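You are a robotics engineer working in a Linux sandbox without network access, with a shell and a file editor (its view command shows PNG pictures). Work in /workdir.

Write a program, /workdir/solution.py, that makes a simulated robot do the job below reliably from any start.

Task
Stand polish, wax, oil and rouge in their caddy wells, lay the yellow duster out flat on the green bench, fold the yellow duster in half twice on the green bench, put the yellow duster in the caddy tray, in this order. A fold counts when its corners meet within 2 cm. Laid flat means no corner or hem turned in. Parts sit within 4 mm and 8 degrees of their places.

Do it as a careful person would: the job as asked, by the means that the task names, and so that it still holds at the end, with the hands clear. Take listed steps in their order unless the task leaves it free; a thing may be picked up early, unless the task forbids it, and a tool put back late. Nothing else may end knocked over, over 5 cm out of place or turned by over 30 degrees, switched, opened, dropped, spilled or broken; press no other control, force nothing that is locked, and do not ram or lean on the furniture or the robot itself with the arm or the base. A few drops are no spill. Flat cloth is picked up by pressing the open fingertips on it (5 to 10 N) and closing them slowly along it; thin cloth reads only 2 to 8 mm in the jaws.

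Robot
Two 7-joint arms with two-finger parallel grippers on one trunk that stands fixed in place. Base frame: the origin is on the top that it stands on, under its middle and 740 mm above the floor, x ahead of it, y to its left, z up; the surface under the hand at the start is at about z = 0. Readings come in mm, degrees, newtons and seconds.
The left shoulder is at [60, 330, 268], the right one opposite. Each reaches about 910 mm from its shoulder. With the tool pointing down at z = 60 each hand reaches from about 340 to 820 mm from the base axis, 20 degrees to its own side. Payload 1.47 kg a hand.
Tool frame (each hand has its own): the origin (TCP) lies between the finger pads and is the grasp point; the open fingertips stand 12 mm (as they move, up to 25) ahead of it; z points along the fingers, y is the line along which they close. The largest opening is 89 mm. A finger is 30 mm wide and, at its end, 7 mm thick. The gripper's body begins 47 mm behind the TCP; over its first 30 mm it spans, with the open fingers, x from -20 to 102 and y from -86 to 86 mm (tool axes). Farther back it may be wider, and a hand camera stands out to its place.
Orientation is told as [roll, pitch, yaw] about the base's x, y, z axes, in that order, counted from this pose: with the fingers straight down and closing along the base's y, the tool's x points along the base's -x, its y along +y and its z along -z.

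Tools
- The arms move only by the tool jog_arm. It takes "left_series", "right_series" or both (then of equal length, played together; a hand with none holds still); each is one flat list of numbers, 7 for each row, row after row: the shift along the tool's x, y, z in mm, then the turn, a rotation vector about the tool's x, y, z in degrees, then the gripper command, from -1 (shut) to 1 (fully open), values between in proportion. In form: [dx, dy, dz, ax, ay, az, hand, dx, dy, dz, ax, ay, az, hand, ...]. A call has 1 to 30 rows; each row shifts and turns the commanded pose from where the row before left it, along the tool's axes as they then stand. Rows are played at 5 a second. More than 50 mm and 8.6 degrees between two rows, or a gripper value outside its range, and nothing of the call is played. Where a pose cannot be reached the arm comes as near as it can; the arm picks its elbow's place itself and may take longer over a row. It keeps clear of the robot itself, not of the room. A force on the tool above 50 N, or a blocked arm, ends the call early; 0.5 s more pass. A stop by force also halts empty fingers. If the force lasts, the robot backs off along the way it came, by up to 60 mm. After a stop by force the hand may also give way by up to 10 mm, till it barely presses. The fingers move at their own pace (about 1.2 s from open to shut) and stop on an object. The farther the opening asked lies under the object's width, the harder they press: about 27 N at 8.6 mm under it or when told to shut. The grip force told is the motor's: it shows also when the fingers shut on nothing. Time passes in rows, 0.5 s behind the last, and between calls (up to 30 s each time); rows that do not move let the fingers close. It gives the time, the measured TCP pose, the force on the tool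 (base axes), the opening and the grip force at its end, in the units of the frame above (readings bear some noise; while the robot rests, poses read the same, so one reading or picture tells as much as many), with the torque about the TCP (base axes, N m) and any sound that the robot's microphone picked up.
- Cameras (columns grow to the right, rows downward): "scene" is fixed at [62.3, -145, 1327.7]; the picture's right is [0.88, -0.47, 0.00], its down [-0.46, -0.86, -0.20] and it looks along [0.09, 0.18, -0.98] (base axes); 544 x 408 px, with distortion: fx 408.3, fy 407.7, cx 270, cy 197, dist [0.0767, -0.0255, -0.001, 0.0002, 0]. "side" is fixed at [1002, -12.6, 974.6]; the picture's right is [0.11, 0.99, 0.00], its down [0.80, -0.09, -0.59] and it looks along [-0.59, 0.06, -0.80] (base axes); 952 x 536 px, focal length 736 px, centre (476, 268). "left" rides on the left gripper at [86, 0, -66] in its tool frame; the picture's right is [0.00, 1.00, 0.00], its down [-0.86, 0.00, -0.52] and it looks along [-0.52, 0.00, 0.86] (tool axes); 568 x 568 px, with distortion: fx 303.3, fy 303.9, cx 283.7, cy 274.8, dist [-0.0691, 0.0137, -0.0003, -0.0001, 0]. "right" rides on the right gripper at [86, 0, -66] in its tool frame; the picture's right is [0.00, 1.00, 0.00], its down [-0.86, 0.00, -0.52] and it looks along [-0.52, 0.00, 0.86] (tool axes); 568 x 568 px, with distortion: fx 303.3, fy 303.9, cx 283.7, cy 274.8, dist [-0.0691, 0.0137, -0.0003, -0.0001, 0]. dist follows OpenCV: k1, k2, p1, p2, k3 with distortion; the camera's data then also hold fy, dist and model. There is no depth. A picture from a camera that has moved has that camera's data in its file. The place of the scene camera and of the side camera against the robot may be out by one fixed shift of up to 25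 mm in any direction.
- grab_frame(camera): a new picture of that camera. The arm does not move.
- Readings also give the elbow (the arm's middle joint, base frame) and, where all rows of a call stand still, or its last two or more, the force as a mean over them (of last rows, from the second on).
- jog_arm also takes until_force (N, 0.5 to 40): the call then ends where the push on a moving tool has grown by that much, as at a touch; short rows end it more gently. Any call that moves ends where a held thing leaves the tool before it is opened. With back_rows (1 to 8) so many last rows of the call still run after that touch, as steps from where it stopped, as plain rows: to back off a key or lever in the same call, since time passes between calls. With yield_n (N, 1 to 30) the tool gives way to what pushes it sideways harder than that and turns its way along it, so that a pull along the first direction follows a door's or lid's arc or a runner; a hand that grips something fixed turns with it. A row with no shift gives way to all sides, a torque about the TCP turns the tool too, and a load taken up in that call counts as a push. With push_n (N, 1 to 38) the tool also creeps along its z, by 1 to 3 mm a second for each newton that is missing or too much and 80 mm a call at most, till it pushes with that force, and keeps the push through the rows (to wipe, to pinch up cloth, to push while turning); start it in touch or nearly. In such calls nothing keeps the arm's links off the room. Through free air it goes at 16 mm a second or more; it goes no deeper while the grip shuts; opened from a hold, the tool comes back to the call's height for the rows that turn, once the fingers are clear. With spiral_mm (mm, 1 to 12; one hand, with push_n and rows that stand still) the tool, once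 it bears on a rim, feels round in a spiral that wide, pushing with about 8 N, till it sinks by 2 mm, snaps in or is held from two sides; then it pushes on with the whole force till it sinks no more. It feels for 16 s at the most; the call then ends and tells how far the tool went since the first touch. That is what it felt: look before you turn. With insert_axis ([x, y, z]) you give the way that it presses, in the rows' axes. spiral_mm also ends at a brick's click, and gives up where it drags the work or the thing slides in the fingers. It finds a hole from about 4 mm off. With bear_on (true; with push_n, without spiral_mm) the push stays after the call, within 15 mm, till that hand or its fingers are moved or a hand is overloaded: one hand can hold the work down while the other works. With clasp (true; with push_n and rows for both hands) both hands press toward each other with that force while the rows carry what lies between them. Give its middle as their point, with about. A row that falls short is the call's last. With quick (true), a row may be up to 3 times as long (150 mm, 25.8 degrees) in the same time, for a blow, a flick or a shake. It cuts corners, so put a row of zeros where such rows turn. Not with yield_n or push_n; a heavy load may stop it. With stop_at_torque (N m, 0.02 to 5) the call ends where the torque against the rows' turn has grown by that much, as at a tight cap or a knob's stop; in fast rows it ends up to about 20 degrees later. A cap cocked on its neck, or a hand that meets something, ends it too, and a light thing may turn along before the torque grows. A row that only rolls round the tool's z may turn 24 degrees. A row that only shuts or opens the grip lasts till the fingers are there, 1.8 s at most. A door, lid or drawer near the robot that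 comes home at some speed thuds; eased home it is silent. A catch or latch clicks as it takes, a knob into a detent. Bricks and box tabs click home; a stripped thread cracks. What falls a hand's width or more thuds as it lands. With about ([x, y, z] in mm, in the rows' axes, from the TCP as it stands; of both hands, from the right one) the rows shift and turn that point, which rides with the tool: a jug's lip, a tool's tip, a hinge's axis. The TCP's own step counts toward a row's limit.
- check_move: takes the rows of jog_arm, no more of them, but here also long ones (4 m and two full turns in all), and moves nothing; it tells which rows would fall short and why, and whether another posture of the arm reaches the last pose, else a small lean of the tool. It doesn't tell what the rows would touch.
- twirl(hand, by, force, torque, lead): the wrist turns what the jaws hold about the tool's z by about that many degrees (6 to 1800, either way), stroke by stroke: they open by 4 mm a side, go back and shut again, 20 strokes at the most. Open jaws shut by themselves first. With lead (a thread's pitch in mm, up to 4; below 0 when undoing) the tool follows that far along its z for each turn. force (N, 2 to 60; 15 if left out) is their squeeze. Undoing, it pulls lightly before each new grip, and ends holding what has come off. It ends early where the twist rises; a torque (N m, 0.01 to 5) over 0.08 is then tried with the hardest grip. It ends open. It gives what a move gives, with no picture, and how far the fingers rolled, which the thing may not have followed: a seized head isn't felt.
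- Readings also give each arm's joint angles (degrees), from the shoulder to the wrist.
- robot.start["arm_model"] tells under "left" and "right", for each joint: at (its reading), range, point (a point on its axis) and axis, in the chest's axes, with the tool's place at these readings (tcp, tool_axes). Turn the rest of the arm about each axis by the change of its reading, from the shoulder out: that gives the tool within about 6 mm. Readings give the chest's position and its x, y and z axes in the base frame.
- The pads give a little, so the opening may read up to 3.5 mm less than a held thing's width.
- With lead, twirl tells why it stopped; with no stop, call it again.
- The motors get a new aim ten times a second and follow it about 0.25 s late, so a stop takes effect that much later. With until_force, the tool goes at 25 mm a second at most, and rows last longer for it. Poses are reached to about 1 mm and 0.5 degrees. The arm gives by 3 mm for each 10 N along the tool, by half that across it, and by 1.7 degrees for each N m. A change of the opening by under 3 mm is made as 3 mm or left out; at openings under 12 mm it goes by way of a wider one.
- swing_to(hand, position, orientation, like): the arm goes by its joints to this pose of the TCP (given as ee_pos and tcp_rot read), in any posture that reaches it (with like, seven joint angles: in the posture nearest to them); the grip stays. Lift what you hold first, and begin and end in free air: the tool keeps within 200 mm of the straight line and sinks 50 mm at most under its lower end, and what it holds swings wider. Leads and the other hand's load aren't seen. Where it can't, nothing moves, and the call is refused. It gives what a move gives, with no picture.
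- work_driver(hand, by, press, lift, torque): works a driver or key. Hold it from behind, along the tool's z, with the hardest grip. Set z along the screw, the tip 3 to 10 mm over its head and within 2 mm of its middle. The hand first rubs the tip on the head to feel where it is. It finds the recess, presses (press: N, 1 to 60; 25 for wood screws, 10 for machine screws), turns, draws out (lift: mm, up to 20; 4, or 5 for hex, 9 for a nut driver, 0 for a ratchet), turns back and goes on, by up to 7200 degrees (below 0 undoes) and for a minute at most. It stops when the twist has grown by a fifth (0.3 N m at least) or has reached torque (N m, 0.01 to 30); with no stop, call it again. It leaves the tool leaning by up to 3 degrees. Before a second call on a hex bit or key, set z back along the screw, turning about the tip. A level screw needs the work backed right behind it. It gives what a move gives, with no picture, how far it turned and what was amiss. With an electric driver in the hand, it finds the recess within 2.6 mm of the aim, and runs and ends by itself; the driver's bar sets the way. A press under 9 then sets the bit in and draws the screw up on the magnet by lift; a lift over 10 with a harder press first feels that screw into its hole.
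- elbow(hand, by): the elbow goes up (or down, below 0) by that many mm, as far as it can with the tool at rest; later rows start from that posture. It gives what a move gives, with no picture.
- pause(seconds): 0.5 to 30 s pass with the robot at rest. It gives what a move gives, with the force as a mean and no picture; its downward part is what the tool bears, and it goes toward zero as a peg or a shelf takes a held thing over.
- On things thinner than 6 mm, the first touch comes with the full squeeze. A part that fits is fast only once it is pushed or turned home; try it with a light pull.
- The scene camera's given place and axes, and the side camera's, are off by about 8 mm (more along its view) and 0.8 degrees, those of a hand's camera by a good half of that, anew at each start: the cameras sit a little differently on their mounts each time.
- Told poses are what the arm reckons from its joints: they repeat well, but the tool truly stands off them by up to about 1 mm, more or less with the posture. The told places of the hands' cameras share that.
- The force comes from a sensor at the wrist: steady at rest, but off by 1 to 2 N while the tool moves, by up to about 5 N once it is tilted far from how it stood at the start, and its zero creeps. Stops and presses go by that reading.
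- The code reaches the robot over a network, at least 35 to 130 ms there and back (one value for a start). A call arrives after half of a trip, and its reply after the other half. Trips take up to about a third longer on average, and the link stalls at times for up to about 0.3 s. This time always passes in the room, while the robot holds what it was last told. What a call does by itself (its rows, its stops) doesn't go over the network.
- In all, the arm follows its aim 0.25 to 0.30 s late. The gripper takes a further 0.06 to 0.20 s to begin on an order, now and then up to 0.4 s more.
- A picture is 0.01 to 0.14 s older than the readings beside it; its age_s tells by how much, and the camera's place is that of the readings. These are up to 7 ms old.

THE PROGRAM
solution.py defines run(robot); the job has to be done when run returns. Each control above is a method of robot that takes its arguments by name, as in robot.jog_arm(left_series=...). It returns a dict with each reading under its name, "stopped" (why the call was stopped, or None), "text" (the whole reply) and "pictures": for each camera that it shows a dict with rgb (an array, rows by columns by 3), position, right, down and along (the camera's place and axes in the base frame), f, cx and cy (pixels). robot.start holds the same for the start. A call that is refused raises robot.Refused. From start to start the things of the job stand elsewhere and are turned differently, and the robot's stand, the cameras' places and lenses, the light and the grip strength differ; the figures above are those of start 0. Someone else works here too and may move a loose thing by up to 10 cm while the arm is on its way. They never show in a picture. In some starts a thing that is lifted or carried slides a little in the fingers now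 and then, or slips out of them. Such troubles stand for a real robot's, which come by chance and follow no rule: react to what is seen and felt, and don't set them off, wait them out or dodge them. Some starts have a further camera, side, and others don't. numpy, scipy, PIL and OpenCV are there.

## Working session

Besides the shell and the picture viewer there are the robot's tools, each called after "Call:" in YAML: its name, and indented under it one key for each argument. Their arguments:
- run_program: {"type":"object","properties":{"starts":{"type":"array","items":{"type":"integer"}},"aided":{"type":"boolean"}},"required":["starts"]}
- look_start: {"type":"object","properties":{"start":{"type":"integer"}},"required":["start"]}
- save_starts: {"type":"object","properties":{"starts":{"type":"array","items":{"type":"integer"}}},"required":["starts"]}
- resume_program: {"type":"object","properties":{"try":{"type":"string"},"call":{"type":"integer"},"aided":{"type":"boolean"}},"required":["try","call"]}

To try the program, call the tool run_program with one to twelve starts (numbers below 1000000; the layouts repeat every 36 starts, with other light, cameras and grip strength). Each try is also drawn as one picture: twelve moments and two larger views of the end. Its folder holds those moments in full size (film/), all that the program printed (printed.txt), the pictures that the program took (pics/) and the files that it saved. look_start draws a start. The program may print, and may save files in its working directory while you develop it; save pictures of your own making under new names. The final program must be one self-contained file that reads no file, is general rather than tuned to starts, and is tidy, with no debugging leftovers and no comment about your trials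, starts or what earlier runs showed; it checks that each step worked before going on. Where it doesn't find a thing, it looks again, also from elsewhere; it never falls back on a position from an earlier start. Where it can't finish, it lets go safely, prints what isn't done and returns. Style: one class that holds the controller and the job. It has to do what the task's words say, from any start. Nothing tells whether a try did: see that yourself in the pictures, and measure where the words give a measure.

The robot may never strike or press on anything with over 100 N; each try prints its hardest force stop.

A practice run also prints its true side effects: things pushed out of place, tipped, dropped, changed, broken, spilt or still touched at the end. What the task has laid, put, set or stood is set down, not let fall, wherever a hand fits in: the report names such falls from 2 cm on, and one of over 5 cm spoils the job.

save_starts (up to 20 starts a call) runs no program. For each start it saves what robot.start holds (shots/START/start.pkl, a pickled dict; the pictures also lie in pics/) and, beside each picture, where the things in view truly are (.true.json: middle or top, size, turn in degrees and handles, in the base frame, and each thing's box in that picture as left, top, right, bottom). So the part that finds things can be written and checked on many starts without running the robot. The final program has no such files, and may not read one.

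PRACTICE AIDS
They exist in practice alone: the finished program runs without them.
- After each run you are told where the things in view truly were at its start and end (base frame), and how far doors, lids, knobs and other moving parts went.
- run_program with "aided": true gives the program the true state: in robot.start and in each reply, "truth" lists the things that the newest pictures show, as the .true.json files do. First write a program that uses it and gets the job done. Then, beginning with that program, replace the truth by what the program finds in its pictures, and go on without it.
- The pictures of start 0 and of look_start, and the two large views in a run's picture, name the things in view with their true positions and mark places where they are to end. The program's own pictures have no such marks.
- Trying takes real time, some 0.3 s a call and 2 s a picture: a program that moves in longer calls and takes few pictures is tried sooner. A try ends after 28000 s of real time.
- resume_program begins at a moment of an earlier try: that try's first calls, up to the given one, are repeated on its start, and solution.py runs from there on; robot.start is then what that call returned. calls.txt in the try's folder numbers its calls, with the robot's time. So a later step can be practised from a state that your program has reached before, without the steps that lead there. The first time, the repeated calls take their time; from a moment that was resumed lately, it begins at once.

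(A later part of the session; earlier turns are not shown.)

Call:
run_program:
  starts: [82,83,84,85,87,88,89,90,91,73,94,76]
  aided: true

```text
start 82: the program ran to its end; ended at 815 s after 354 calls; force stops 0; side effects: none; picture: runs/056_start82/film.png
truly, at the start (base frame, mm): small oil bottle middle [512.0, 170.0, 53.0], turned 90.0 degrees; brass polish bottle middle [333.0, 182.0, 57.0], turned -152.0 degrees; wax tin middle [446.0, 186.0, 34.0], turned 157.0 degrees; red rouge bar middle [549.0, 156.0, 44.0], turned 97.0 degrees; yellow duster middle [425.0, -92.0, 20.0], its own corners [[469.0, -33.0, 1.0], [538.0, -111.0, 1.0], [407.0, -52.0, 45.0], [355.0, -10.0, 1.0]], 21% lying open; green bench top [200.0, 195.0, 0.0], turned -90.0 degrees; caddy tray top [429.0, 351.0, 14.0], turned 90.0 degrees; oak polishing caddy middle [400.0, 351.0, 25.0], turned 90.0 degrees; polishing board middle [400.0, 295.0, 5.0], turned 90.0 degrees
truly, at the end (base frame, mm): small oil bottle middle [287.0, 371.0, 58.0], turned -168.0 degrees; brass polish bottle middle [290.0, 257.0, 62.0], turned -37.0 degrees; wax tin middle [289.0, 320.0, 39.0], turned -100.0 degrees; red rouge bar middle [286.0, 426.0, 49.0], turned -88.0 degrees; yellow duster middle [537.0, -30.0, 16.0], its own corners [[613.0, -48.0, 32.0], [487.0, -18.0, 17.0], [577.0, -79.0, 23.0], [539.0, -228.0, 8.0]], 24% lying open; green bench top [200.0, 195.0, 0.0], turned -90.0 degrees; caddy tray top [426.0, 346.0, 14.0], turned 91.0 degrees; polishing board middle [400.0, 295.0, 5.0], turned 90.0 degrees; oak polishing caddy middle [397.0, 345.0, 25.0], turned 91.0 degrees

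start 83: the program ran to its end; ended at 832 s after 354 calls; force stops 0; side effects: none; picture: runs/056_start83/film.png
truly, at the start (base frame, mm): small oil bottle middle [512.0, 170.0, 53.0], turned 90.0 degrees; brass polish bottle middle [450.0, 175.0, 57.0], turned 58.0 degrees; wax tin middle [289.0, 186.0, 34.0], turned 74.0 degrees; red rouge bar middle [337.0, 64.0, 12.0], turned -177.0 degrees; yellow duster middle [321.0, -68.0, 22.0], its own corners [[356.0, -29.0, 1.0], [443.0, -89.0, 2.0], [274.0, -27.0, 47.0], [204.0, -7.0, 1.0]], 23% lying open; green bench top [200.0, 195.0, 0.0], turned -90.0 degrees; caddy tray top [429.0, 351.0, 14.0], turned 90.0 degrees; oak polishing caddy middle [400.0, 351.0, 25.0], turned 90.0 degrees; polishing board middle [400.0, 295.0, 5.0], turned 90.0 degrees
truly, at the end (base frame, mm): small oil bottle middle [288.0, 377.0, 58.0], turned -158.0 degrees; brass polish bottle middle [291.0, 262.0, 62.0], turned -166.0 degrees; wax tin middle [289.0, 325.0, 39.0], turned -122.0 degrees; red rouge bar middle [286.0, 430.0, 49.0], turned -88.0 degrees; yellow duster middle [430.0, 359.0, 18.0], its own corners [[512.0, 280.0, 16.0], [511.0, 277.0, 15.0], [503.0, 283.0, 21.0], [506.0, 280.0, 19.0]], 26% lying open; green bench top [200.0, 195.0, 0.0], turned -90.0 degrees; caddy tray top [427.0, 351.0, 14.0], turned 92.0 degrees; oak polishing caddy middle [398.0, 350.0, 25.0], turned 92.0 degrees; polishing board middle [400.0, 295.0, 5.0], turned 90.0 degrees

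start 84: the program ran to its end; ended at 861 s after 382 calls; force stops 0; side effects: none; picture: runs/056_start84/film.png
truly, at the start (base frame, mm): small oil bottle middle [512.0, 170.0, 53.0], turned 90.0 degrees; brass polish bottle middle [299.0, 186.0, 57.0], turned -139.0 degrees; wax tin middle [377.0, 106.0, 31.0], turned -169.0 degrees; red rouge bar middle [483.0, 124.0, 44.0], turned -130.0 degrees; yellow duster middle [376.0, -21.0, 23.0], its own corners [[385.0, 35.0, 1.0], [482.0, 7.0, 1.0], [331.0, -12.0, 53.0], [269.0, 8.0, 1.0]], 21% lying open; green bench top [200.0, 195.0, 0.0], turned -90.0 degrees; caddy tray top [429.0, 351.0, 14.0], turned 90.0 degrees; oak polishing caddy middle [400.0, 351.0, 25.0], turned 90.0 degrees; polishing board middle [400.0, 295.0, 5.0], turned 90.0 degrees
truly, at the end (base frame, mm): small oil bottle middle [292.0, 381.0, 58.0], turned 130.0 degrees; brass polish bottle middle [292.0, 266.0, 62.0], turned -19.0 degrees; wax tin middle [291.0, 329.0, 39.0], turned -48.0 degrees; red rouge bar middle [293.0, 435.0, 49.0], turned -90.0 degrees; yellow duster middle [559.0, -20.0, 1.0], its own corners [[618.0, 62.0, -18.0], [620.0, 58.0, -13.0], [627.0, 59.0, -1.0], [631.0, 46.0, 8.0]], 23% lying open; green bench top [200.0, 195.0, 0.0], turned -90.0 degrees; caddy tray top [430.0, 351.0, 14.0], turned 90.0 degrees; polishing board middle [400.0, 295.0, 5.0], turned 90.0 degrees; oak polishing caddy middle [401.0, 351.0, 25.0], turned 90.0 degrees

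start 85: the program ran to its end; ended at 721 s after 291 calls; force stops 0; side effects: none; picture: runs/056_start85/film.png
truly, at the start (base frame, mm): small oil bottle middle [512.0, 170.0, 53.0], turned 90.0 degrees; brass polish bottle middle [366.0, 156.0, 57.0], turned -159.0 degrees; wax tin middle [533.0, 103.0, 30.0], turned -108.0 degrees; red rouge bar middle [438.0, 134.0, 44.0], turned -45.0 degrees; yellow duster middle [378.0, -71.0, 21.0], its own corners [[414.0, -21.0, 2.0], [493.0, -63.0, 1.0], [342.0, -51.0, 44.0], [289.0, -4.0, 1.0]], 22% lying open; green bench top [200.0, 195.0, 0.0], turned -90.0 degrees; caddy tray top [429.0, 351.0, 14.0], turned 90.0 degrees; polishing board middle [400.0, 295.0, 5.0], turned 90.0 degrees; oak polishing caddy middle [400.0, 351.0, 25.0], turned 90.0 degrees
truly, at the end (base frame, mm): small oil bottle middle [291.0, 382.0, 58.0], turned -172.0 degrees; brass polish bottle middle [290.0, 267.0, 62.0], turned -37.0 degrees; wax tin middle [290.0, 330.0, 39.0], turned 37.0 degrees; red rouge bar middle [292.0, 436.0, 49.0], turned 90.0 degrees; yellow duster middle [528.0, -84.0, 8.0], its own corners [[556.0, -224.0, 3.0], [568.0, 77.0, 18.0], [389.0, 18.0, 2.0], [429.0, -204.0, 1.0]], 50% lying open; green bench top [200.0, 195.0, 0.0], turned -90.0 degrees; caddy tray top [429.0, 351.0, 14.0], turned 90.0 degrees; polishing board middle [400.0, 295.0, 5.0], turned 90.0 degrees; oak polishing caddy middle [400.0, 351.0, 25.0], turned 90.0 degrees

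start 87: the program ran to its end; ended at 913 s after 390 calls; force stops 0; side effects: none; picture: runs/056_start87/film.png
truly, at the start (base frame, mm): small oil bottle middle [512.0, 170.0, 53.0], turned 90.0 degrees; brass polish bottle middle [285.0, 143.0, 57.0], turned 84.0 degrees; wax tin middle [384.0, 145.0, 34.0], turned 14.0 degrees; red rouge bar middle [447.0, 135.0, 44.0], turned 71.0 degrees; yellow duster middle [334.0, -107.0, 22.0], its own corners [[373.0, -59.0, 1.0], [444.0, -151.0, 4.0], [326.0, -74.0, 48.0], [310.0, -32.0, 1.0]], 21% lying open; green bench top [200.0, 195.0, 0.0], turned -90.0 degrees; caddy tray top [429.0, 351.0, 14.0], turned 90.0 degrees; polishing board middle [400.0, 295.0, 5.0], turned 90.0 degrees; oak polishing caddy middle [400.0, 351.0, 25.0], turned 90.0 degrees
truly, at the end (base frame, mm): small oil bottle middle [290.0, 375.0, 58.0], turned -160.0 degrees; brass polish bottle middle [291.0, 260.0, 62.0], turned -124.0 degrees; wax tin middle [291.0, 323.0, 39.0], turned 147.0 degrees; red rouge bar middle [288.0, 428.0, 49.0], turned -89.0 degrees; yellow duster middle [459.0, 10.0, 1.0], its own corners [[289.0, 88.0, 1.0], [620.0, 86.0, -14.0], [621.0, 87.0, -13.0], [292.0, 89.0, 3.0]], 52% lying open; green bench top [200.0, 195.0, 0.0], turned -90.0 degrees; caddy tray top [428.0, 347.0, 14.0], turned 91.0 degrees; oak polishing caddy middle [399.0, 347.0, 25.0], turned 91.0 degrees; polishing board middle [400.0, 295.0, 5.0], turned 90.0 degrees

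start 88: the program ran to its end; ended at 768 s after 345 calls; force stops 0; side effects: none; picture: runs/056_start88/film.png
truly, at the start (base frame, mm): small oil bottle middle [512.0, 170.0, 53.0], turned 90.0 degrees; brass polish bottle middle [262.0, 147.0, 57.0], turned 59.0 degrees; wax tin middle [377.0, 197.0, 34.0], turned -95.0 degrees; red rouge bar middle [487.0, 70.0, 12.0], turned -166.0 degrees; yellow duster middle [396.0, -53.0, 20.0], its own corners [[435.0, -5.0, 1.0], [504.0, -101.0, 1.0], [390.0, -11.0, 38.0], [333.0, 52.0, 1.0]], 23% lying open; green bench top [200.0, 195.0, 0.0], turned -90.0 degrees; caddy tray top [429.0, 351.0, 14.0], turned 90.0 degrees; oak polishing caddy middle [400.0, 351.0, 25.0], turned 90.0 degrees; polishing board middle [400.0, 295.0, 5.0], turned 90.0 degrees
truly, at the end (base frame, mm): small oil bottle middle [291.0, 381.0, 58.0], turned 179.0 degrees; brass polish bottle middle [290.0, 265.0, 62.0], turned -162.0 degrees; wax tin middle [291.0, 328.0, 39.0], turned 82.0 degrees; red rouge bar middle [291.0, 435.0, 49.0], turned -90.0 degrees; yellow duster middle [455.0, -105.0, 11.0], its own corners [[356.0, -161.0, 24.0], [324.0, -58.0, 1.0], [523.0, 20.0, 6.0], [452.0, -125.0, 4.0]], 41% lying open; green bench top [200.0, 195.0, 0.0], turned -90.0 degrees; caddy tray top [429.0, 351.0, 14.0], turned 90.0 degrees; polishing board middle [400.0, 295.0, 5.0], turned 90.0 degrees; oak polishing caddy middle [400.0, 351.0, 25.0], turned 90.0 degrees

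start 89: the program ran to its end; ended at 889 s after 367 calls; force stops 0; side effects: none; picture: runs/056_start89/film.png
truly, at the start (base frame, mm): small oil bottle middle [512.0, 170.0, 53.0], turned 90.0 degrees; brass polish bottle middle [288.0, 170.0, 57.0], turned 90.0 degrees; wax tin middle [373.0, 146.0, 34.0], turned 99.0 degrees; red rouge bar middle [466.0, 167.0, 44.0], turned -31.0 degrees; yellow duster middle [314.0, -42.0, 24.0], its own corners [[358.0, 11.0, 1.0], [430.0, -70.0, 1.0], [290.0, -11.0, 53.0], [244.0, 32.0, 7.0]], 21% lying open; green bench top [200.0, 195.0, 0.0], turned -90.0 degrees; caddy tray top [429.0, 351.0, 14.0], turned 90.0 degrees; oak polishing caddy middle [400.0, 351.0, 25.0], turned 90.0 degrees; polishing board middle [400.0, 295.0, 5.0], turned 90.0 degrees
truly, at the end (base frame, mm): small oil bottle middle [290.0, 381.0, 58.0], turned 170.0 degrees; brass polish bottle middle [290.0, 266.0, 62.0], turned -136.0 degrees; wax tin middle [290.0, 328.0, 39.0], turned -153.0 degrees; red rouge bar middle [291.0, 435.0, 49.0], turned 90.0 degrees; yellow duster middle [461.0, 5.0, 1.0], its own corners [[295.0, 87.0, 1.0], [291.0, 68.0, 5.0], [626.0, 86.0, -6.0], [623.0, 86.0, -17.0]], 51% lying open; green bench top [200.0, 195.0, 0.0], turned -90.0 degrees; caddy tray top [429.0, 351.0, 14.0], turned 90.0 degrees; oak polishing caddy middle [400.0, 351.0, 25.0], turned 90.0 degrees; polishing board middle [400.0, 295.0, 5.0], turned 90.0 degrees

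start 90: the program ran to its end; ended at 785 s after 337 calls; force stops 0; side effects: none; picture: runs/056_start90/film.png
truly, at the start (base frame, mm): small oil bottle middle [512.0, 170.0, 53.0], turned 90.0 degrees; brass polish bottle middle [271.0, 161.0, 57.0], turned 117.0 degrees; wax tin middle [370.0, 170.0, 34.0], turned 90.0 degrees; red rouge bar middle [469.0, 142.0, 44.0], turned 96.0 degrees; yellow duster middle [319.0, -44.0, 22.0], its own corners [[350.0, 6.0, 1.0], [432.0, -67.0, 6.0], [307.0, -22.0, 59.0], [234.0, 52.0, 6.0]], 22% lying open; green bench top [200.0, 195.0, 0.0], turned -90.0 degrees; caddy tray top [429.0, 351.0, 14.0], turned 90.0 degrees; oak polishing caddy middle [400.0, 351.0, 25.0], turned 90.0 degrees; polishing board middle [400.0, 295.0, 5.0], turned 90.0 degrees
truly, at the end (base frame, mm): small oil bottle middle [290.0, 381.0, 58.0], turned 149.0 degrees; brass polish bottle middle [290.0, 266.0, 62.0], turned -98.0 degrees; wax tin middle [290.0, 327.0, 39.0], turned -124.0 degrees; red rouge bar middle [291.0, 435.0, 49.0], turned -90.0 degrees; yellow duster middle [531.0, -105.0, 8.0], its own corners [[392.0, 46.0, 6.0], [587.0, 33.0, 15.0], [569.0, -187.0, 6.0], [607.0, -185.0, 5.0]], 49% lying open; green bench top [200.0, 195.0, 0.0], turned -90.0 degrees; caddy tray top [429.0, 351.0, 14.0], turned 90.0 degrees; polishing board middle [400.0, 295.0, 5.0], turned 90.0 degrees; oak polishing caddy middle [400.0, 351.0, 25.0], turned 90.0 degrees

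start 91: the program ran to its end; ended at 849 s after 372 calls; force stops 0; side effects: none; picture: runs/056_start91/film.png
truly, at the start (base frame, mm): small oil bottle middle [512.0, 170.0, 53.0], turned 90.0 degrees; brass polish bottle middle [336.0, 57.0, 19.0], turned 178.0 degrees; wax tin middle [358.0, 195.0, 34.0], turned -66.0 degrees; red rouge bar middle [518.0, 129.0, 44.0], turned 90.0 degrees; yellow duster middle [366.0, -34.0, 18.0], its own corners [[427.0, 28.0, 1.0], [492.0, -71.0, 4.0], [306.0, 7.0, 36.0], [278.0, 57.0, 1.0]], 22% lying open; green bench top [200.0, 195.0, 0.0], turned -90.0 degrees; caddy tray top [429.0, 351.0, 14.0], turned 90.0 degrees; oak polishing caddy middle [400.0, 351.0, 25.0], turned 90.0 degrees; polishing board middle [400.0, 295.0, 5.0], turned 90.0 degrees
truly, at the end (base frame, mm): small oil bottle middle [292.0, 381.0, 58.0], turned -100.0 degrees; brass polish bottle middle [292.0, 267.0, 62.0], turned -111.0 degrees; wax tin middle [293.0, 329.0, 39.0], turned 105.0 degrees; red rouge bar middle [291.0, 436.0, 49.0], turned 90.0 degrees; yellow duster middle [486.0, -58.0, 11.0], its own corners [[408.0, 69.0, 6.0], [380.0, -31.0, 1.0], [499.0, -206.0, 2.0], [513.0, -185.0, 16.0]], 38% lying open; green bench top [200.0, 195.0, 0.0], turned -90.0 degrees; caddy tray top [430.0, 351.0, 14.0], turned 90.0 degrees; polishing board middle [400.0, 295.0, 5.0], turned 90.0 degrees; oak polishing caddy middle [401.0, 351.0, 25.0], turned 90.0 degrees

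start 73: the program ran to its end; ended at 854 s after 365 calls; force stops 0; side effects: none; picture: runs/056_start73/film.png
truly, at the start (base frame, mm): small oil bottle middle [512.0, 170.0, 53.0], turned 90.0 degrees; brass polish bottle middle [189.0, 266.0, 19.0], turned -92.0 degrees; wax tin middle [370.0, 122.0, 34.0], turned -56.0 degrees; red rouge bar middle [347.0, 201.0, 44.0], turned 137.0 degrees; yellow duster middle [358.0, -112.0, 20.0], its own corners [[397.0, -68.0, 1.0], [484.0, -137.0, 1.0], [281.0, -73.0, 38.0], [268.0, -52.0, 1.0]], 22% lying open; green bench top [200.0, 195.0, 0.0], turned -90.0 degrees; caddy tray top [429.0, 351.0, 14.0], turned 90.0 degrees; oak polishing caddy middle [400.0, 351.0, 25.0], turned 90.0 degrees; polishing board middle [400.0, 295.0, 5.0], turned 90.0 degrees
truly, at the end (base frame, mm): small oil bottle middle [286.0, 375.0, 58.0], turned -168.0 degrees; brass polish bottle middle [287.0, 260.0, 62.0], turned 58.0 degrees; wax tin middle [285.0, 324.0, 39.0], turned 62.0 degrees; red rouge bar middle [287.0, 430.0, 49.0], turned -90.0 degrees; yellow duster middle [469.0, -129.0, 7.0], its own corners [[516.0, 43.0, 4.0], [336.0, 9.0, 7.0], [368.0, -251.0, 1.0], [491.0, -194.0, 13.0]], 56% lying open; green bench top [200.0, 195.0, 0.0], turned -90.0 degrees; caddy tray top [424.0, 347.0, 14.0], turned 90.0 degrees; polishing board middle [400.0, 295.0, 5.0], turned 90.0 degrees; oak polishing caddy middle [395.0, 346.0, 25.0], turned 90.0 degrees

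start 94: the program ran to its end; ended at 760 s after 327 calls; force stops 0; side effects: none; picture: runs/056_start94/film.png
truly, at the start (base frame, mm): small oil bottle middle [512.0, 120.0, 53.0], turned 90.0 degrees; brass polish bottle middle [269.0, 93.0, 57.0], turned -72.0 degrees; wax tin middle [341.0, 138.0, 34.0], turned -32.0 degrees; red rouge bar middle [413.0, 143.0, 44.0], turned -114.0 degrees; yellow duster middle [302.0, -84.0, 17.0], its own corners [[338.0, -30.0, 1.0], [414.0, -111.0, 10.0], [273.0, -46.0, 33.0], [214.0, 10.0, 1.0]], 22% lying open; green bench top [200.0, 145.0, 0.0], turned -90.0 degrees; caddy tray top [429.0, 301.0, 14.0], turned 90.0 degrees; polishing board middle [400.0, 245.0, 5.0], turned 90.0 degrees; oak polishing caddy middle [400.0, 301.0, 25.0], turned 90.0 degrees
truly, at the end (base frame, mm): small oil bottle middle [291.0, 330.0, 58.0], turned -134.0 degrees; brass polish bottle middle [291.0, 215.0, 62.0], turned 74.0 degrees; wax tin middle [291.0, 277.0, 39.0], turned 110.0 degrees; red rouge bar middle [291.0, 384.0, 49.0], turned 90.0 degrees; yellow duster middle [516.0, -143.0, 7.0], its own corners [[518.0, 29.0, 3.0], [568.0, -294.0, 3.0], [473.0, -313.0, 1.0], [444.0, 2.0, 4.0]], 49% lying open; green bench top [200.0, 145.0, 0.0], turned -90.0 degrees; caddy tray top [429.0, 300.0, 14.0], turned 90.0 degrees; polishing board middle [400.0, 245.0, 5.0], turned 90.0 degrees; oak polishing caddy middle [400.0, 300.0, 25.0], turned 90.0 degrees

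start 76: the program ran to its end; ended at 868 s after 375 calls; force stops 0; side effects: none; picture: runs/056_start76/film.png
truly, at the start (base frame, mm): small oil bottle middle [512.0, 120.0, 53.0], turned 90.0 degrees; brass polish bottle middle [266.0, 94.0, 57.0], turned 83.0 degrees; wax tin middle [366.0, 134.0, 34.0], turned -148.0 degrees; red rouge bar middle [479.0, 12.0, 18.0], turned -76.0 degrees; yellow duster middle [411.0, -175.0, 19.0], its own corners [[450.0, -113.0, 1.0], [518.0, -209.0, 3.0], [378.0, -132.0, 42.0], [318.0, -91.0, 1.0]], 22% lying open; green bench top [200.0, 145.0, 0.0], turned -90.0 degrees; caddy tray top [429.0, 301.0, 14.0], turned 90.0 degrees; polishing board middle [400.0, 245.0, 5.0], turned 90.0 degrees; oak polishing caddy middle [400.0, 301.0, 25.0], turned 90.0 degrees
truly, at the end (base frame, mm): small oil bottle middle [292.0, 331.0, 58.0], turned -140.0 degrees; brass polish bottle middle [291.0, 216.0, 62.0], turned -156.0 degrees; wax tin middle [291.0, 279.0, 39.0], turned 3.0 degrees; red rouge bar middle [291.0, 386.0, 49.0], turned 90.0 degrees; yellow duster middle [342.0, -44.0, 4.0], its own corners [[262.0, 38.0, 1.0], [269.0, 31.0, 15.0], [275.0, 30.0, 6.0], [279.0, 29.0, 18.0]], 26% lying open; green bench top [200.0, 145.0, 0.0], turned -90.0 degrees; caddy tray top [429.0, 301.0, 14.0], turned 90.0 degrees; polishing board middle [400.0, 245.0, 5.0], turned 90.0 degrees; oak polishing caddy middle [400.0, 301.0, 25.0], turned 90.0 degrees
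```

```bash
cd /workdir; MAX=2000 python3 dev/seq.py 056 | sed -e 's/\([0-9]\.[0-9]\)[0-9]\{6,\}/\1/g'; grep -h " bench " runs/056*/log.txt | grep -v TRUE | cut -d] -f2 | tr '\n' ';'
```

```text
== 73 bench@132/535r |134:l22 D p4 |147:l37 n96w52 p8/6 s152 |161:l30 f47w44 p6/7 H(stopped in row 1 (right hand): the held thin) |174:l32 f47w52 p2/4 s332 |188:l44 f131w44 H(stopped in row 1 (right hand): the held thin) |197:l44 f49w44 p14/7 s289 |211:l72 n106w44 p6/4 s302 |227:l76 NEARn99w52 p2/12 |239:t67 s237O |244:l68 |252:h98[8,1,3,4] FLAT p2/2 |265:F1(2,6) [[1.9,3.4,6.0,7.2]b2.9w4.3rough1.7 H(lift_off stopped in row 2 (right hand): the ) |277:t52 H(a hand met something at the bench's edge) |284:l52 LEFTf0w52 p7/8 H(stopped in row 1 (left hand): the held thing) |297:l45 D p2 |309:l41 n63w44 p2/8 s273 |323:l52 NEARn102w44 p0/9 H(l) |334:l49 n96w44 p0/7 H(l) |345:l48 n101w44 H(stopped in row 3 (left hand): the held thing) |354:l49 n92w52 p3/7 s207
== 76 bench@110/429r |112:l22 D p6 |126:l23 n130w44 p8/5 s233 |140:l37 f137w44 p4/3 s307 |154:l35 f113w44 p4/2 s336 |168:l40 |176:h42 n131w44 p5/3 s243 |189:l54 n86w44 p6/8 s258 |203:l63 NEARn89w44 p3/12 |214:t53 s233O |219:l62 |227:h98[1,2,3,8] NEARn90w52 p2/3 |239:t79 s240O |244:l73 |254:h100[4,15,1,1] LEFTn1w44 p2/8 |265:t77 s243O |269:l71 |277:h100[1,1,4,5] FLAT p8/3 |290:F1(6,7) [[0.9,3.7,3.0,8.2]b2.6w6.9rough2.5 H(lift_off stopped in row 2 (right hand): the ) |302:t51 H(a hand met something at the bench's edge) |309:l51 LEFTf0w52 p3/2 |321:t77 s238O |325:l76 |333:h99[2,14,3,1] FLAT p3/3 |347:F1(2,18) [[1.5,2.5,1.6,4.9]b2.9w6.8rough2.4 H(lift_off stopped in row 2 (left hand): the h) |360:t50 p3/3 
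    F2[[50,70],12,[2,5],17] |373:F2(25) [[-2.4,-2.4,1.7,2.1]b4.1w2.7rough12.0 H(the duster's corners do not meet)
== 82 bench@116/513r |118:l21 n96w44 p4/3 s195 |131:l35 |139:h53 NEARn99w52 p5/3 |151:t47 s300O |156:l57 |165:h64 f67w52 p9/9 s276 |179:l56 NEARn87w52 p3/3 |190:t70 s241O |195:l70 |203:h100[1,10,1,1] LEFTn0w44 p3/3 |214:t76 s242O |218:l76 |226:h100[1,1,2,2] FLAT p3/3 |239:F1(2,4) [[2.1,2.8,4.9,6.3]b2.6w5.3rough1.8 H(lift_off stopped in row 2 (left hand): the h) |251:t51 |260:t50 p3/3 
    F2[[50,70],12,[2,5],17] |274:F2(23) [[-1.2,0.0,8.6,9.8]b2.0w4.8rough4.5 H(a hand met something at the bench's edge) |297:l27 D p3 |311:l30 n85w44 p8/3 s205 |327:l30 n78w44 p2/3 s164 |341:l28 f57w52 p8/3 s277
== 83 bench@108/470r |110:l23 D p13 |122:l35 n78w44 p8/8 H(stopped in row 1 (right hand): the held thin) |134:l38 f77w52 p2/3 s243 |147:l76 NEARn104w44 p2/2 |159:t74 s241O |164:l71 |173:h100[2,1,1,2] LEFTn1w52 p2/2 |184:t78 s245O |188:l71 |196:h100[1,1,1,2] FLAT p3/3 |209:F1(3,4) [[1.7,3.2,4.7,6.0]b1.8w5.8rough1.5 |219:t51 H(a hand met something at the bench's edge) |226:l51 LEFTf0w44 p6/3 |236:t41 s228O |240:l47 |248:h62 f89w44 p7/3 s312 |261:l82 NEARn90w44 p3/2 |272:t77 s243O |276:l72 |284:h100[1,1,1,1] FLAT p3/2 |297:F1(1,2) [[2.1,3.4,3.7,4.9]b2.0w6.0rough2.0 H(lift_off stopped in row 2 (left hand): the h) |310:t52 p3/3 
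    F2[[50,70],12,[2,5],17] |324:F2(9) [[-2.1,-0.0,4.6,5.7]b5.2w3.5rough2.4 p5 |354:ST(11) [[-4.1,-0.5,0.3,4.9]b2.8w2.9rough2.0 STOWED
== 84 bench@93/366r |95:l21 D p10 |108:l25 n80w52 p4/6 s221 |124:l26 f86w52 p7/6 s279 |137:l29 f70w44 p9/9 H(stopped in row 1 (right hand): the held thin) |150:l31 f83w44 p4/8 s249 |163:l35 f101w52 p9/3 s211 |177:l25 f96w52 p11/4 s277 |191:l24 |200:h26 n76w52 p4/4 s256 |214:l31 f108w52 p6/5 s281 |227:l33 f97w44 p8/8 H(stopped in row 1 (right hand): the held thin) |239:l33 |247:h58 NEARn69w52 p9/3 |258:t38 s243O |262:l46 |271:h46 NEARn87w44 p2/8 |284:t62 s291O |289:l73 |299:h99[5,1,10,1] LEFTn1w52 p2/3 |310:t77 s250O |314:l75 |322:h100[1,1,2,12] FLAT p2/3 |335:F1(6,6) [[1.6,2.4,3.3,5.9]b1.8w6.4rough4.3 |346:t51 p3/3 
    F2[[50,70],12,[2,5],17] |360:F2(26) [[-15.1,-8.2,4.3,4.4]b2.3w7.6rough4.9 p6 H(the jaws do not hold the duster's layers eve)
== 85 bench@104/445r |106:l22 D p8 |118:l25 n84w52 p4/9 s301 |131:l34 f113w44 p3/3 s262 |144:l56 n95w52 p3/8 s255 |160:l53 n128w52 p8/8 s251 |175:l35 n109w44 p3/8 s243 |189:l54 LEFTn3w44 p6/8 |201:t57 s223O |205:l56 n72w44 p6/3 s239 |220:l59 D p7 |232:l32 n102w52 p5/8 s219 |246:l55 n83w52 p5/3 s203 |261:l55 NEARn86w44 p8/3 H(stopped in row 1 (left hand): the held thing) |277:l49 NEARn93w44 p8/2 |289:t41 s206O
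== 87 bench@148/591r |150:l21 D p10 |162:l27 n87w52 p3/3 s273 |175:l36 |183:h42 n78w44 p3/3 s227 |197:l71 |206:h82 NEARn90w44 p2/2 |218:t68 s242O |223:l70 |232:h99[1,1,1,1] FLAT p2/2 |245:F1(2,4) [[0.8,1.0,3.0,4.6]b2.5w4.3rough3.2 H(lift_off stopped in row 2 (right hand): the ) |257:t52 H(a hand met something at the bench's edge) |264:l52 LEFTf0w52 p7/7 H(stopped in row 1 (left hand): the held thing) |277:l47 LEFTf-3w44 p4/7 |287:t24 s258O |292:l29 f90w52 p7/15 s307 |306:l28 f84w44 p12/9 s362 |319:l31 f99w52 p3/4 s233 |332:l59 NEARn98w52 p2/2 |343:t73 s239O |347:l72 |356:h100[1,1,1,1] FLAT p2/2 |369:F1(3,3) [[-0.5,0.1,1.4,6.0]b0.9w6.0rough2.0 H(lift_off stopped in row 2 (right hand): the ) |382:t51 H(a hand met something at the bench's edge)
== 88 bench@115/450r |118:l23 D p7 |132:l28 n108w44 p7/3 s160 |148:l48 n51w44 p8/3 s354 |162:l43 f126w44 p2/5 s246 |175:l63 n90w52 p3/2 s256 |191:l67 NEARn88w44 p2/2 |203:t58 s249O |208:l70 |216:h73 NEARn89w44 p2/2 |228:t70 s247O |233:l72 |241:h99[7,1,1,1] FLAT p3/3 |254:F1(2,4) [[2.0,2.7,3.1,7.3]b3.3w7.1rough2.2 H(lift_off stopped in row 2 (right hand): the ) |266:t52 |275:t51 p3/3 
    F2[[50,70],12,[2,5],17] |289:F2(28) [[-1.0,2.1,5.5,9.1]b9.7w9.1rough9.8 H(the duster's corners do not meet) |293:l27 D p3 |306:l25 n98w52 p10/8 s179 |319:l31 f143w44 p7/7 s235 |333:l27 f80w44 p3/9 s182
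== 89 bench@122/488r |124:l21 D p10 |137:l31 n125w52 p6/4 s164 |151:l36 n100w44 p8/7 H(stopped in row 1 (right hand): the held thin) |164:l38 n106w52 p4/8 s208 |177:l46 NEARn100w52 p10/8 |189:t45 s243O |194:l54 |203:h80 n80w52 p6/2 s296 |219:l85 NEARn91w52 p8/8 H(stopped in row 1 (left hand): the held thing) |231:l76 NEARn92w44 p4/4 |241:t69 s256O |245:l72 |253:h100[1,1,1,1] FLAT p8/8 |267:F1(1,2) [[-0.5,1.5,1.6,8.9]b3.6w7.2rough2.0 H(lift_off stopped in row 2 (right hand): the ) |278:t51 H(a hand met something at the bench's edge) |285:l52 LEFTf0w52 p9/8 H(stopped in row 1 (left hand): the held thing) |297:l47 LEFTf1w52 p13/8 |307:t67 s242O |311:l73 |320:h100[4,2,9,2] FLAT p2/6 |334:F1(4,9) [[2.2,2.6,4.2,9.7]b3.6w5.3rough2.9 H(lift_off stopped in row 2 (left hand): the h) |348:t52 |359:t51 H(a hand met something at the bench's edge)
== 90 bench@94/366r |97:l22 D p6 |111:l31 n75w44 p10/4 H(l) |127:l25 n167w52 p8/9 s255 |142:l46 n63w52 p11/2 s187 |156:l41 f80w52 p12/4 s179 |169:l59 NEARn102w44 p7/3 |180:t59 s222O |184:l60 |192:h90 NEARn90w44 H(stopped in row 2 (right hand): the held thin) |203:l88 NEARn90w44 p2/2 |214:t62 s249O |219:l69 |227:h100[3,2,1,1] FLAT p2/2 |240:F1(3,17) [[-0.4,1.9,1.1,2.2]b3.2w9.5rough1.7 H(lift_off stopped in row 2 (right hand): the ) |252:t49 p3/3 
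    F2[[50,70],12,[2,5],17] |266:F2(26) [[-6.8,-0.2,5.1,5.1]b4.1w6.7rough12.0 H(the duster's corners do not meet) |270:l27 D p2 |283:l34 n103w44 p4/4 s287 |298:l45 f93w52 p6/7 s284 |311:l44 f90w44 p5/12 s312 |324:l50 NEARn97w52 p12/8 |335:t43 s188O
== 91 bench@169/755r |171:l24 n-7w44 p4/4 s320 |185:l33 f107w44 p2/13 s299 |199:l54 |207:h60 NEARn97w52 p7/8 |217:t72 s244O |221:l69 |229:h100[1,1,1,5] FLAT p2/2 |243:F1(3,8) [[1.6,1.9,2.3,8.0]b2.9w7.1rough1.7 H(lift_off stopped in row 2 (left hand): the h) |254:t51 p3/3 
    F2[[50,70],12,[2,5],17] |268:F2(18) [[-2.4,0.3,5.9,7.5]b9.1w8.0rough6.4 H(ignored the duster's corners do not meet) H(lift_off stopped in row 2 (left hand): the h) p5 |297:ST(19) [[-13.4,0.8,1.7,7.5]b2.0w7.7rough3.2 STOWED bench@302/1935r |305:l27 |307:l27 D p6 |319:l22 D p2 |332:l28 n94w52 p4/8 s226 |346:l28 f78w52 p4/10 s295 |360:l31 f75w44 p7/6 s181
== 94 bench@93/396r |96:l22 n59w44 p13/6 s302 |112:l42 f66w44 p3/6 s274 |126:l34 f87w52 p3/8 s302 |139:l37 f40w52 p3/2 s238 |153:l44 n134w44 p12/4 s316 |166:l29 f115w44 p6/13 s290 |179:l65 n98w52 p2/2 s306 |195:l65 |205:h65 NEARn90w44 p2/2 |217:t59 s238O |222:l66 |232:h72 NEARn89w44 p6/2 |243:t60 s250O |248:l72 |258:h75 NEARn91w52 p8/8 H(stopped in row 1 (left hand): the held thing) |273:l66 NEARn92w52 p4/3 |285:t52 s234O |290:l62 |300:h63 NEARn89w44 p7/2 H(stopped in row 1 (left hand): the held thing) |314:l54 NEARn84w52 p2/3 |325:t44 s235O
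 bench 597.0 118.0 556.0; bench 597.0 68.0 576.0; bench 597.0 116.0 612.0; bench 598.0 119.0 582.0; bench 597.0 118.0 585.0; bench 598.0 120.0 613.0; bench 596.0 119.0 589.0; bench 597.0 119.0 595.0; bench 596.0 119.0 573.0; bench 598.0 120.0 618.0; bench 599.0 119.0 575.0; bench 599.0 119.0 575.0; bench 599.0 69.0 587.0;
```

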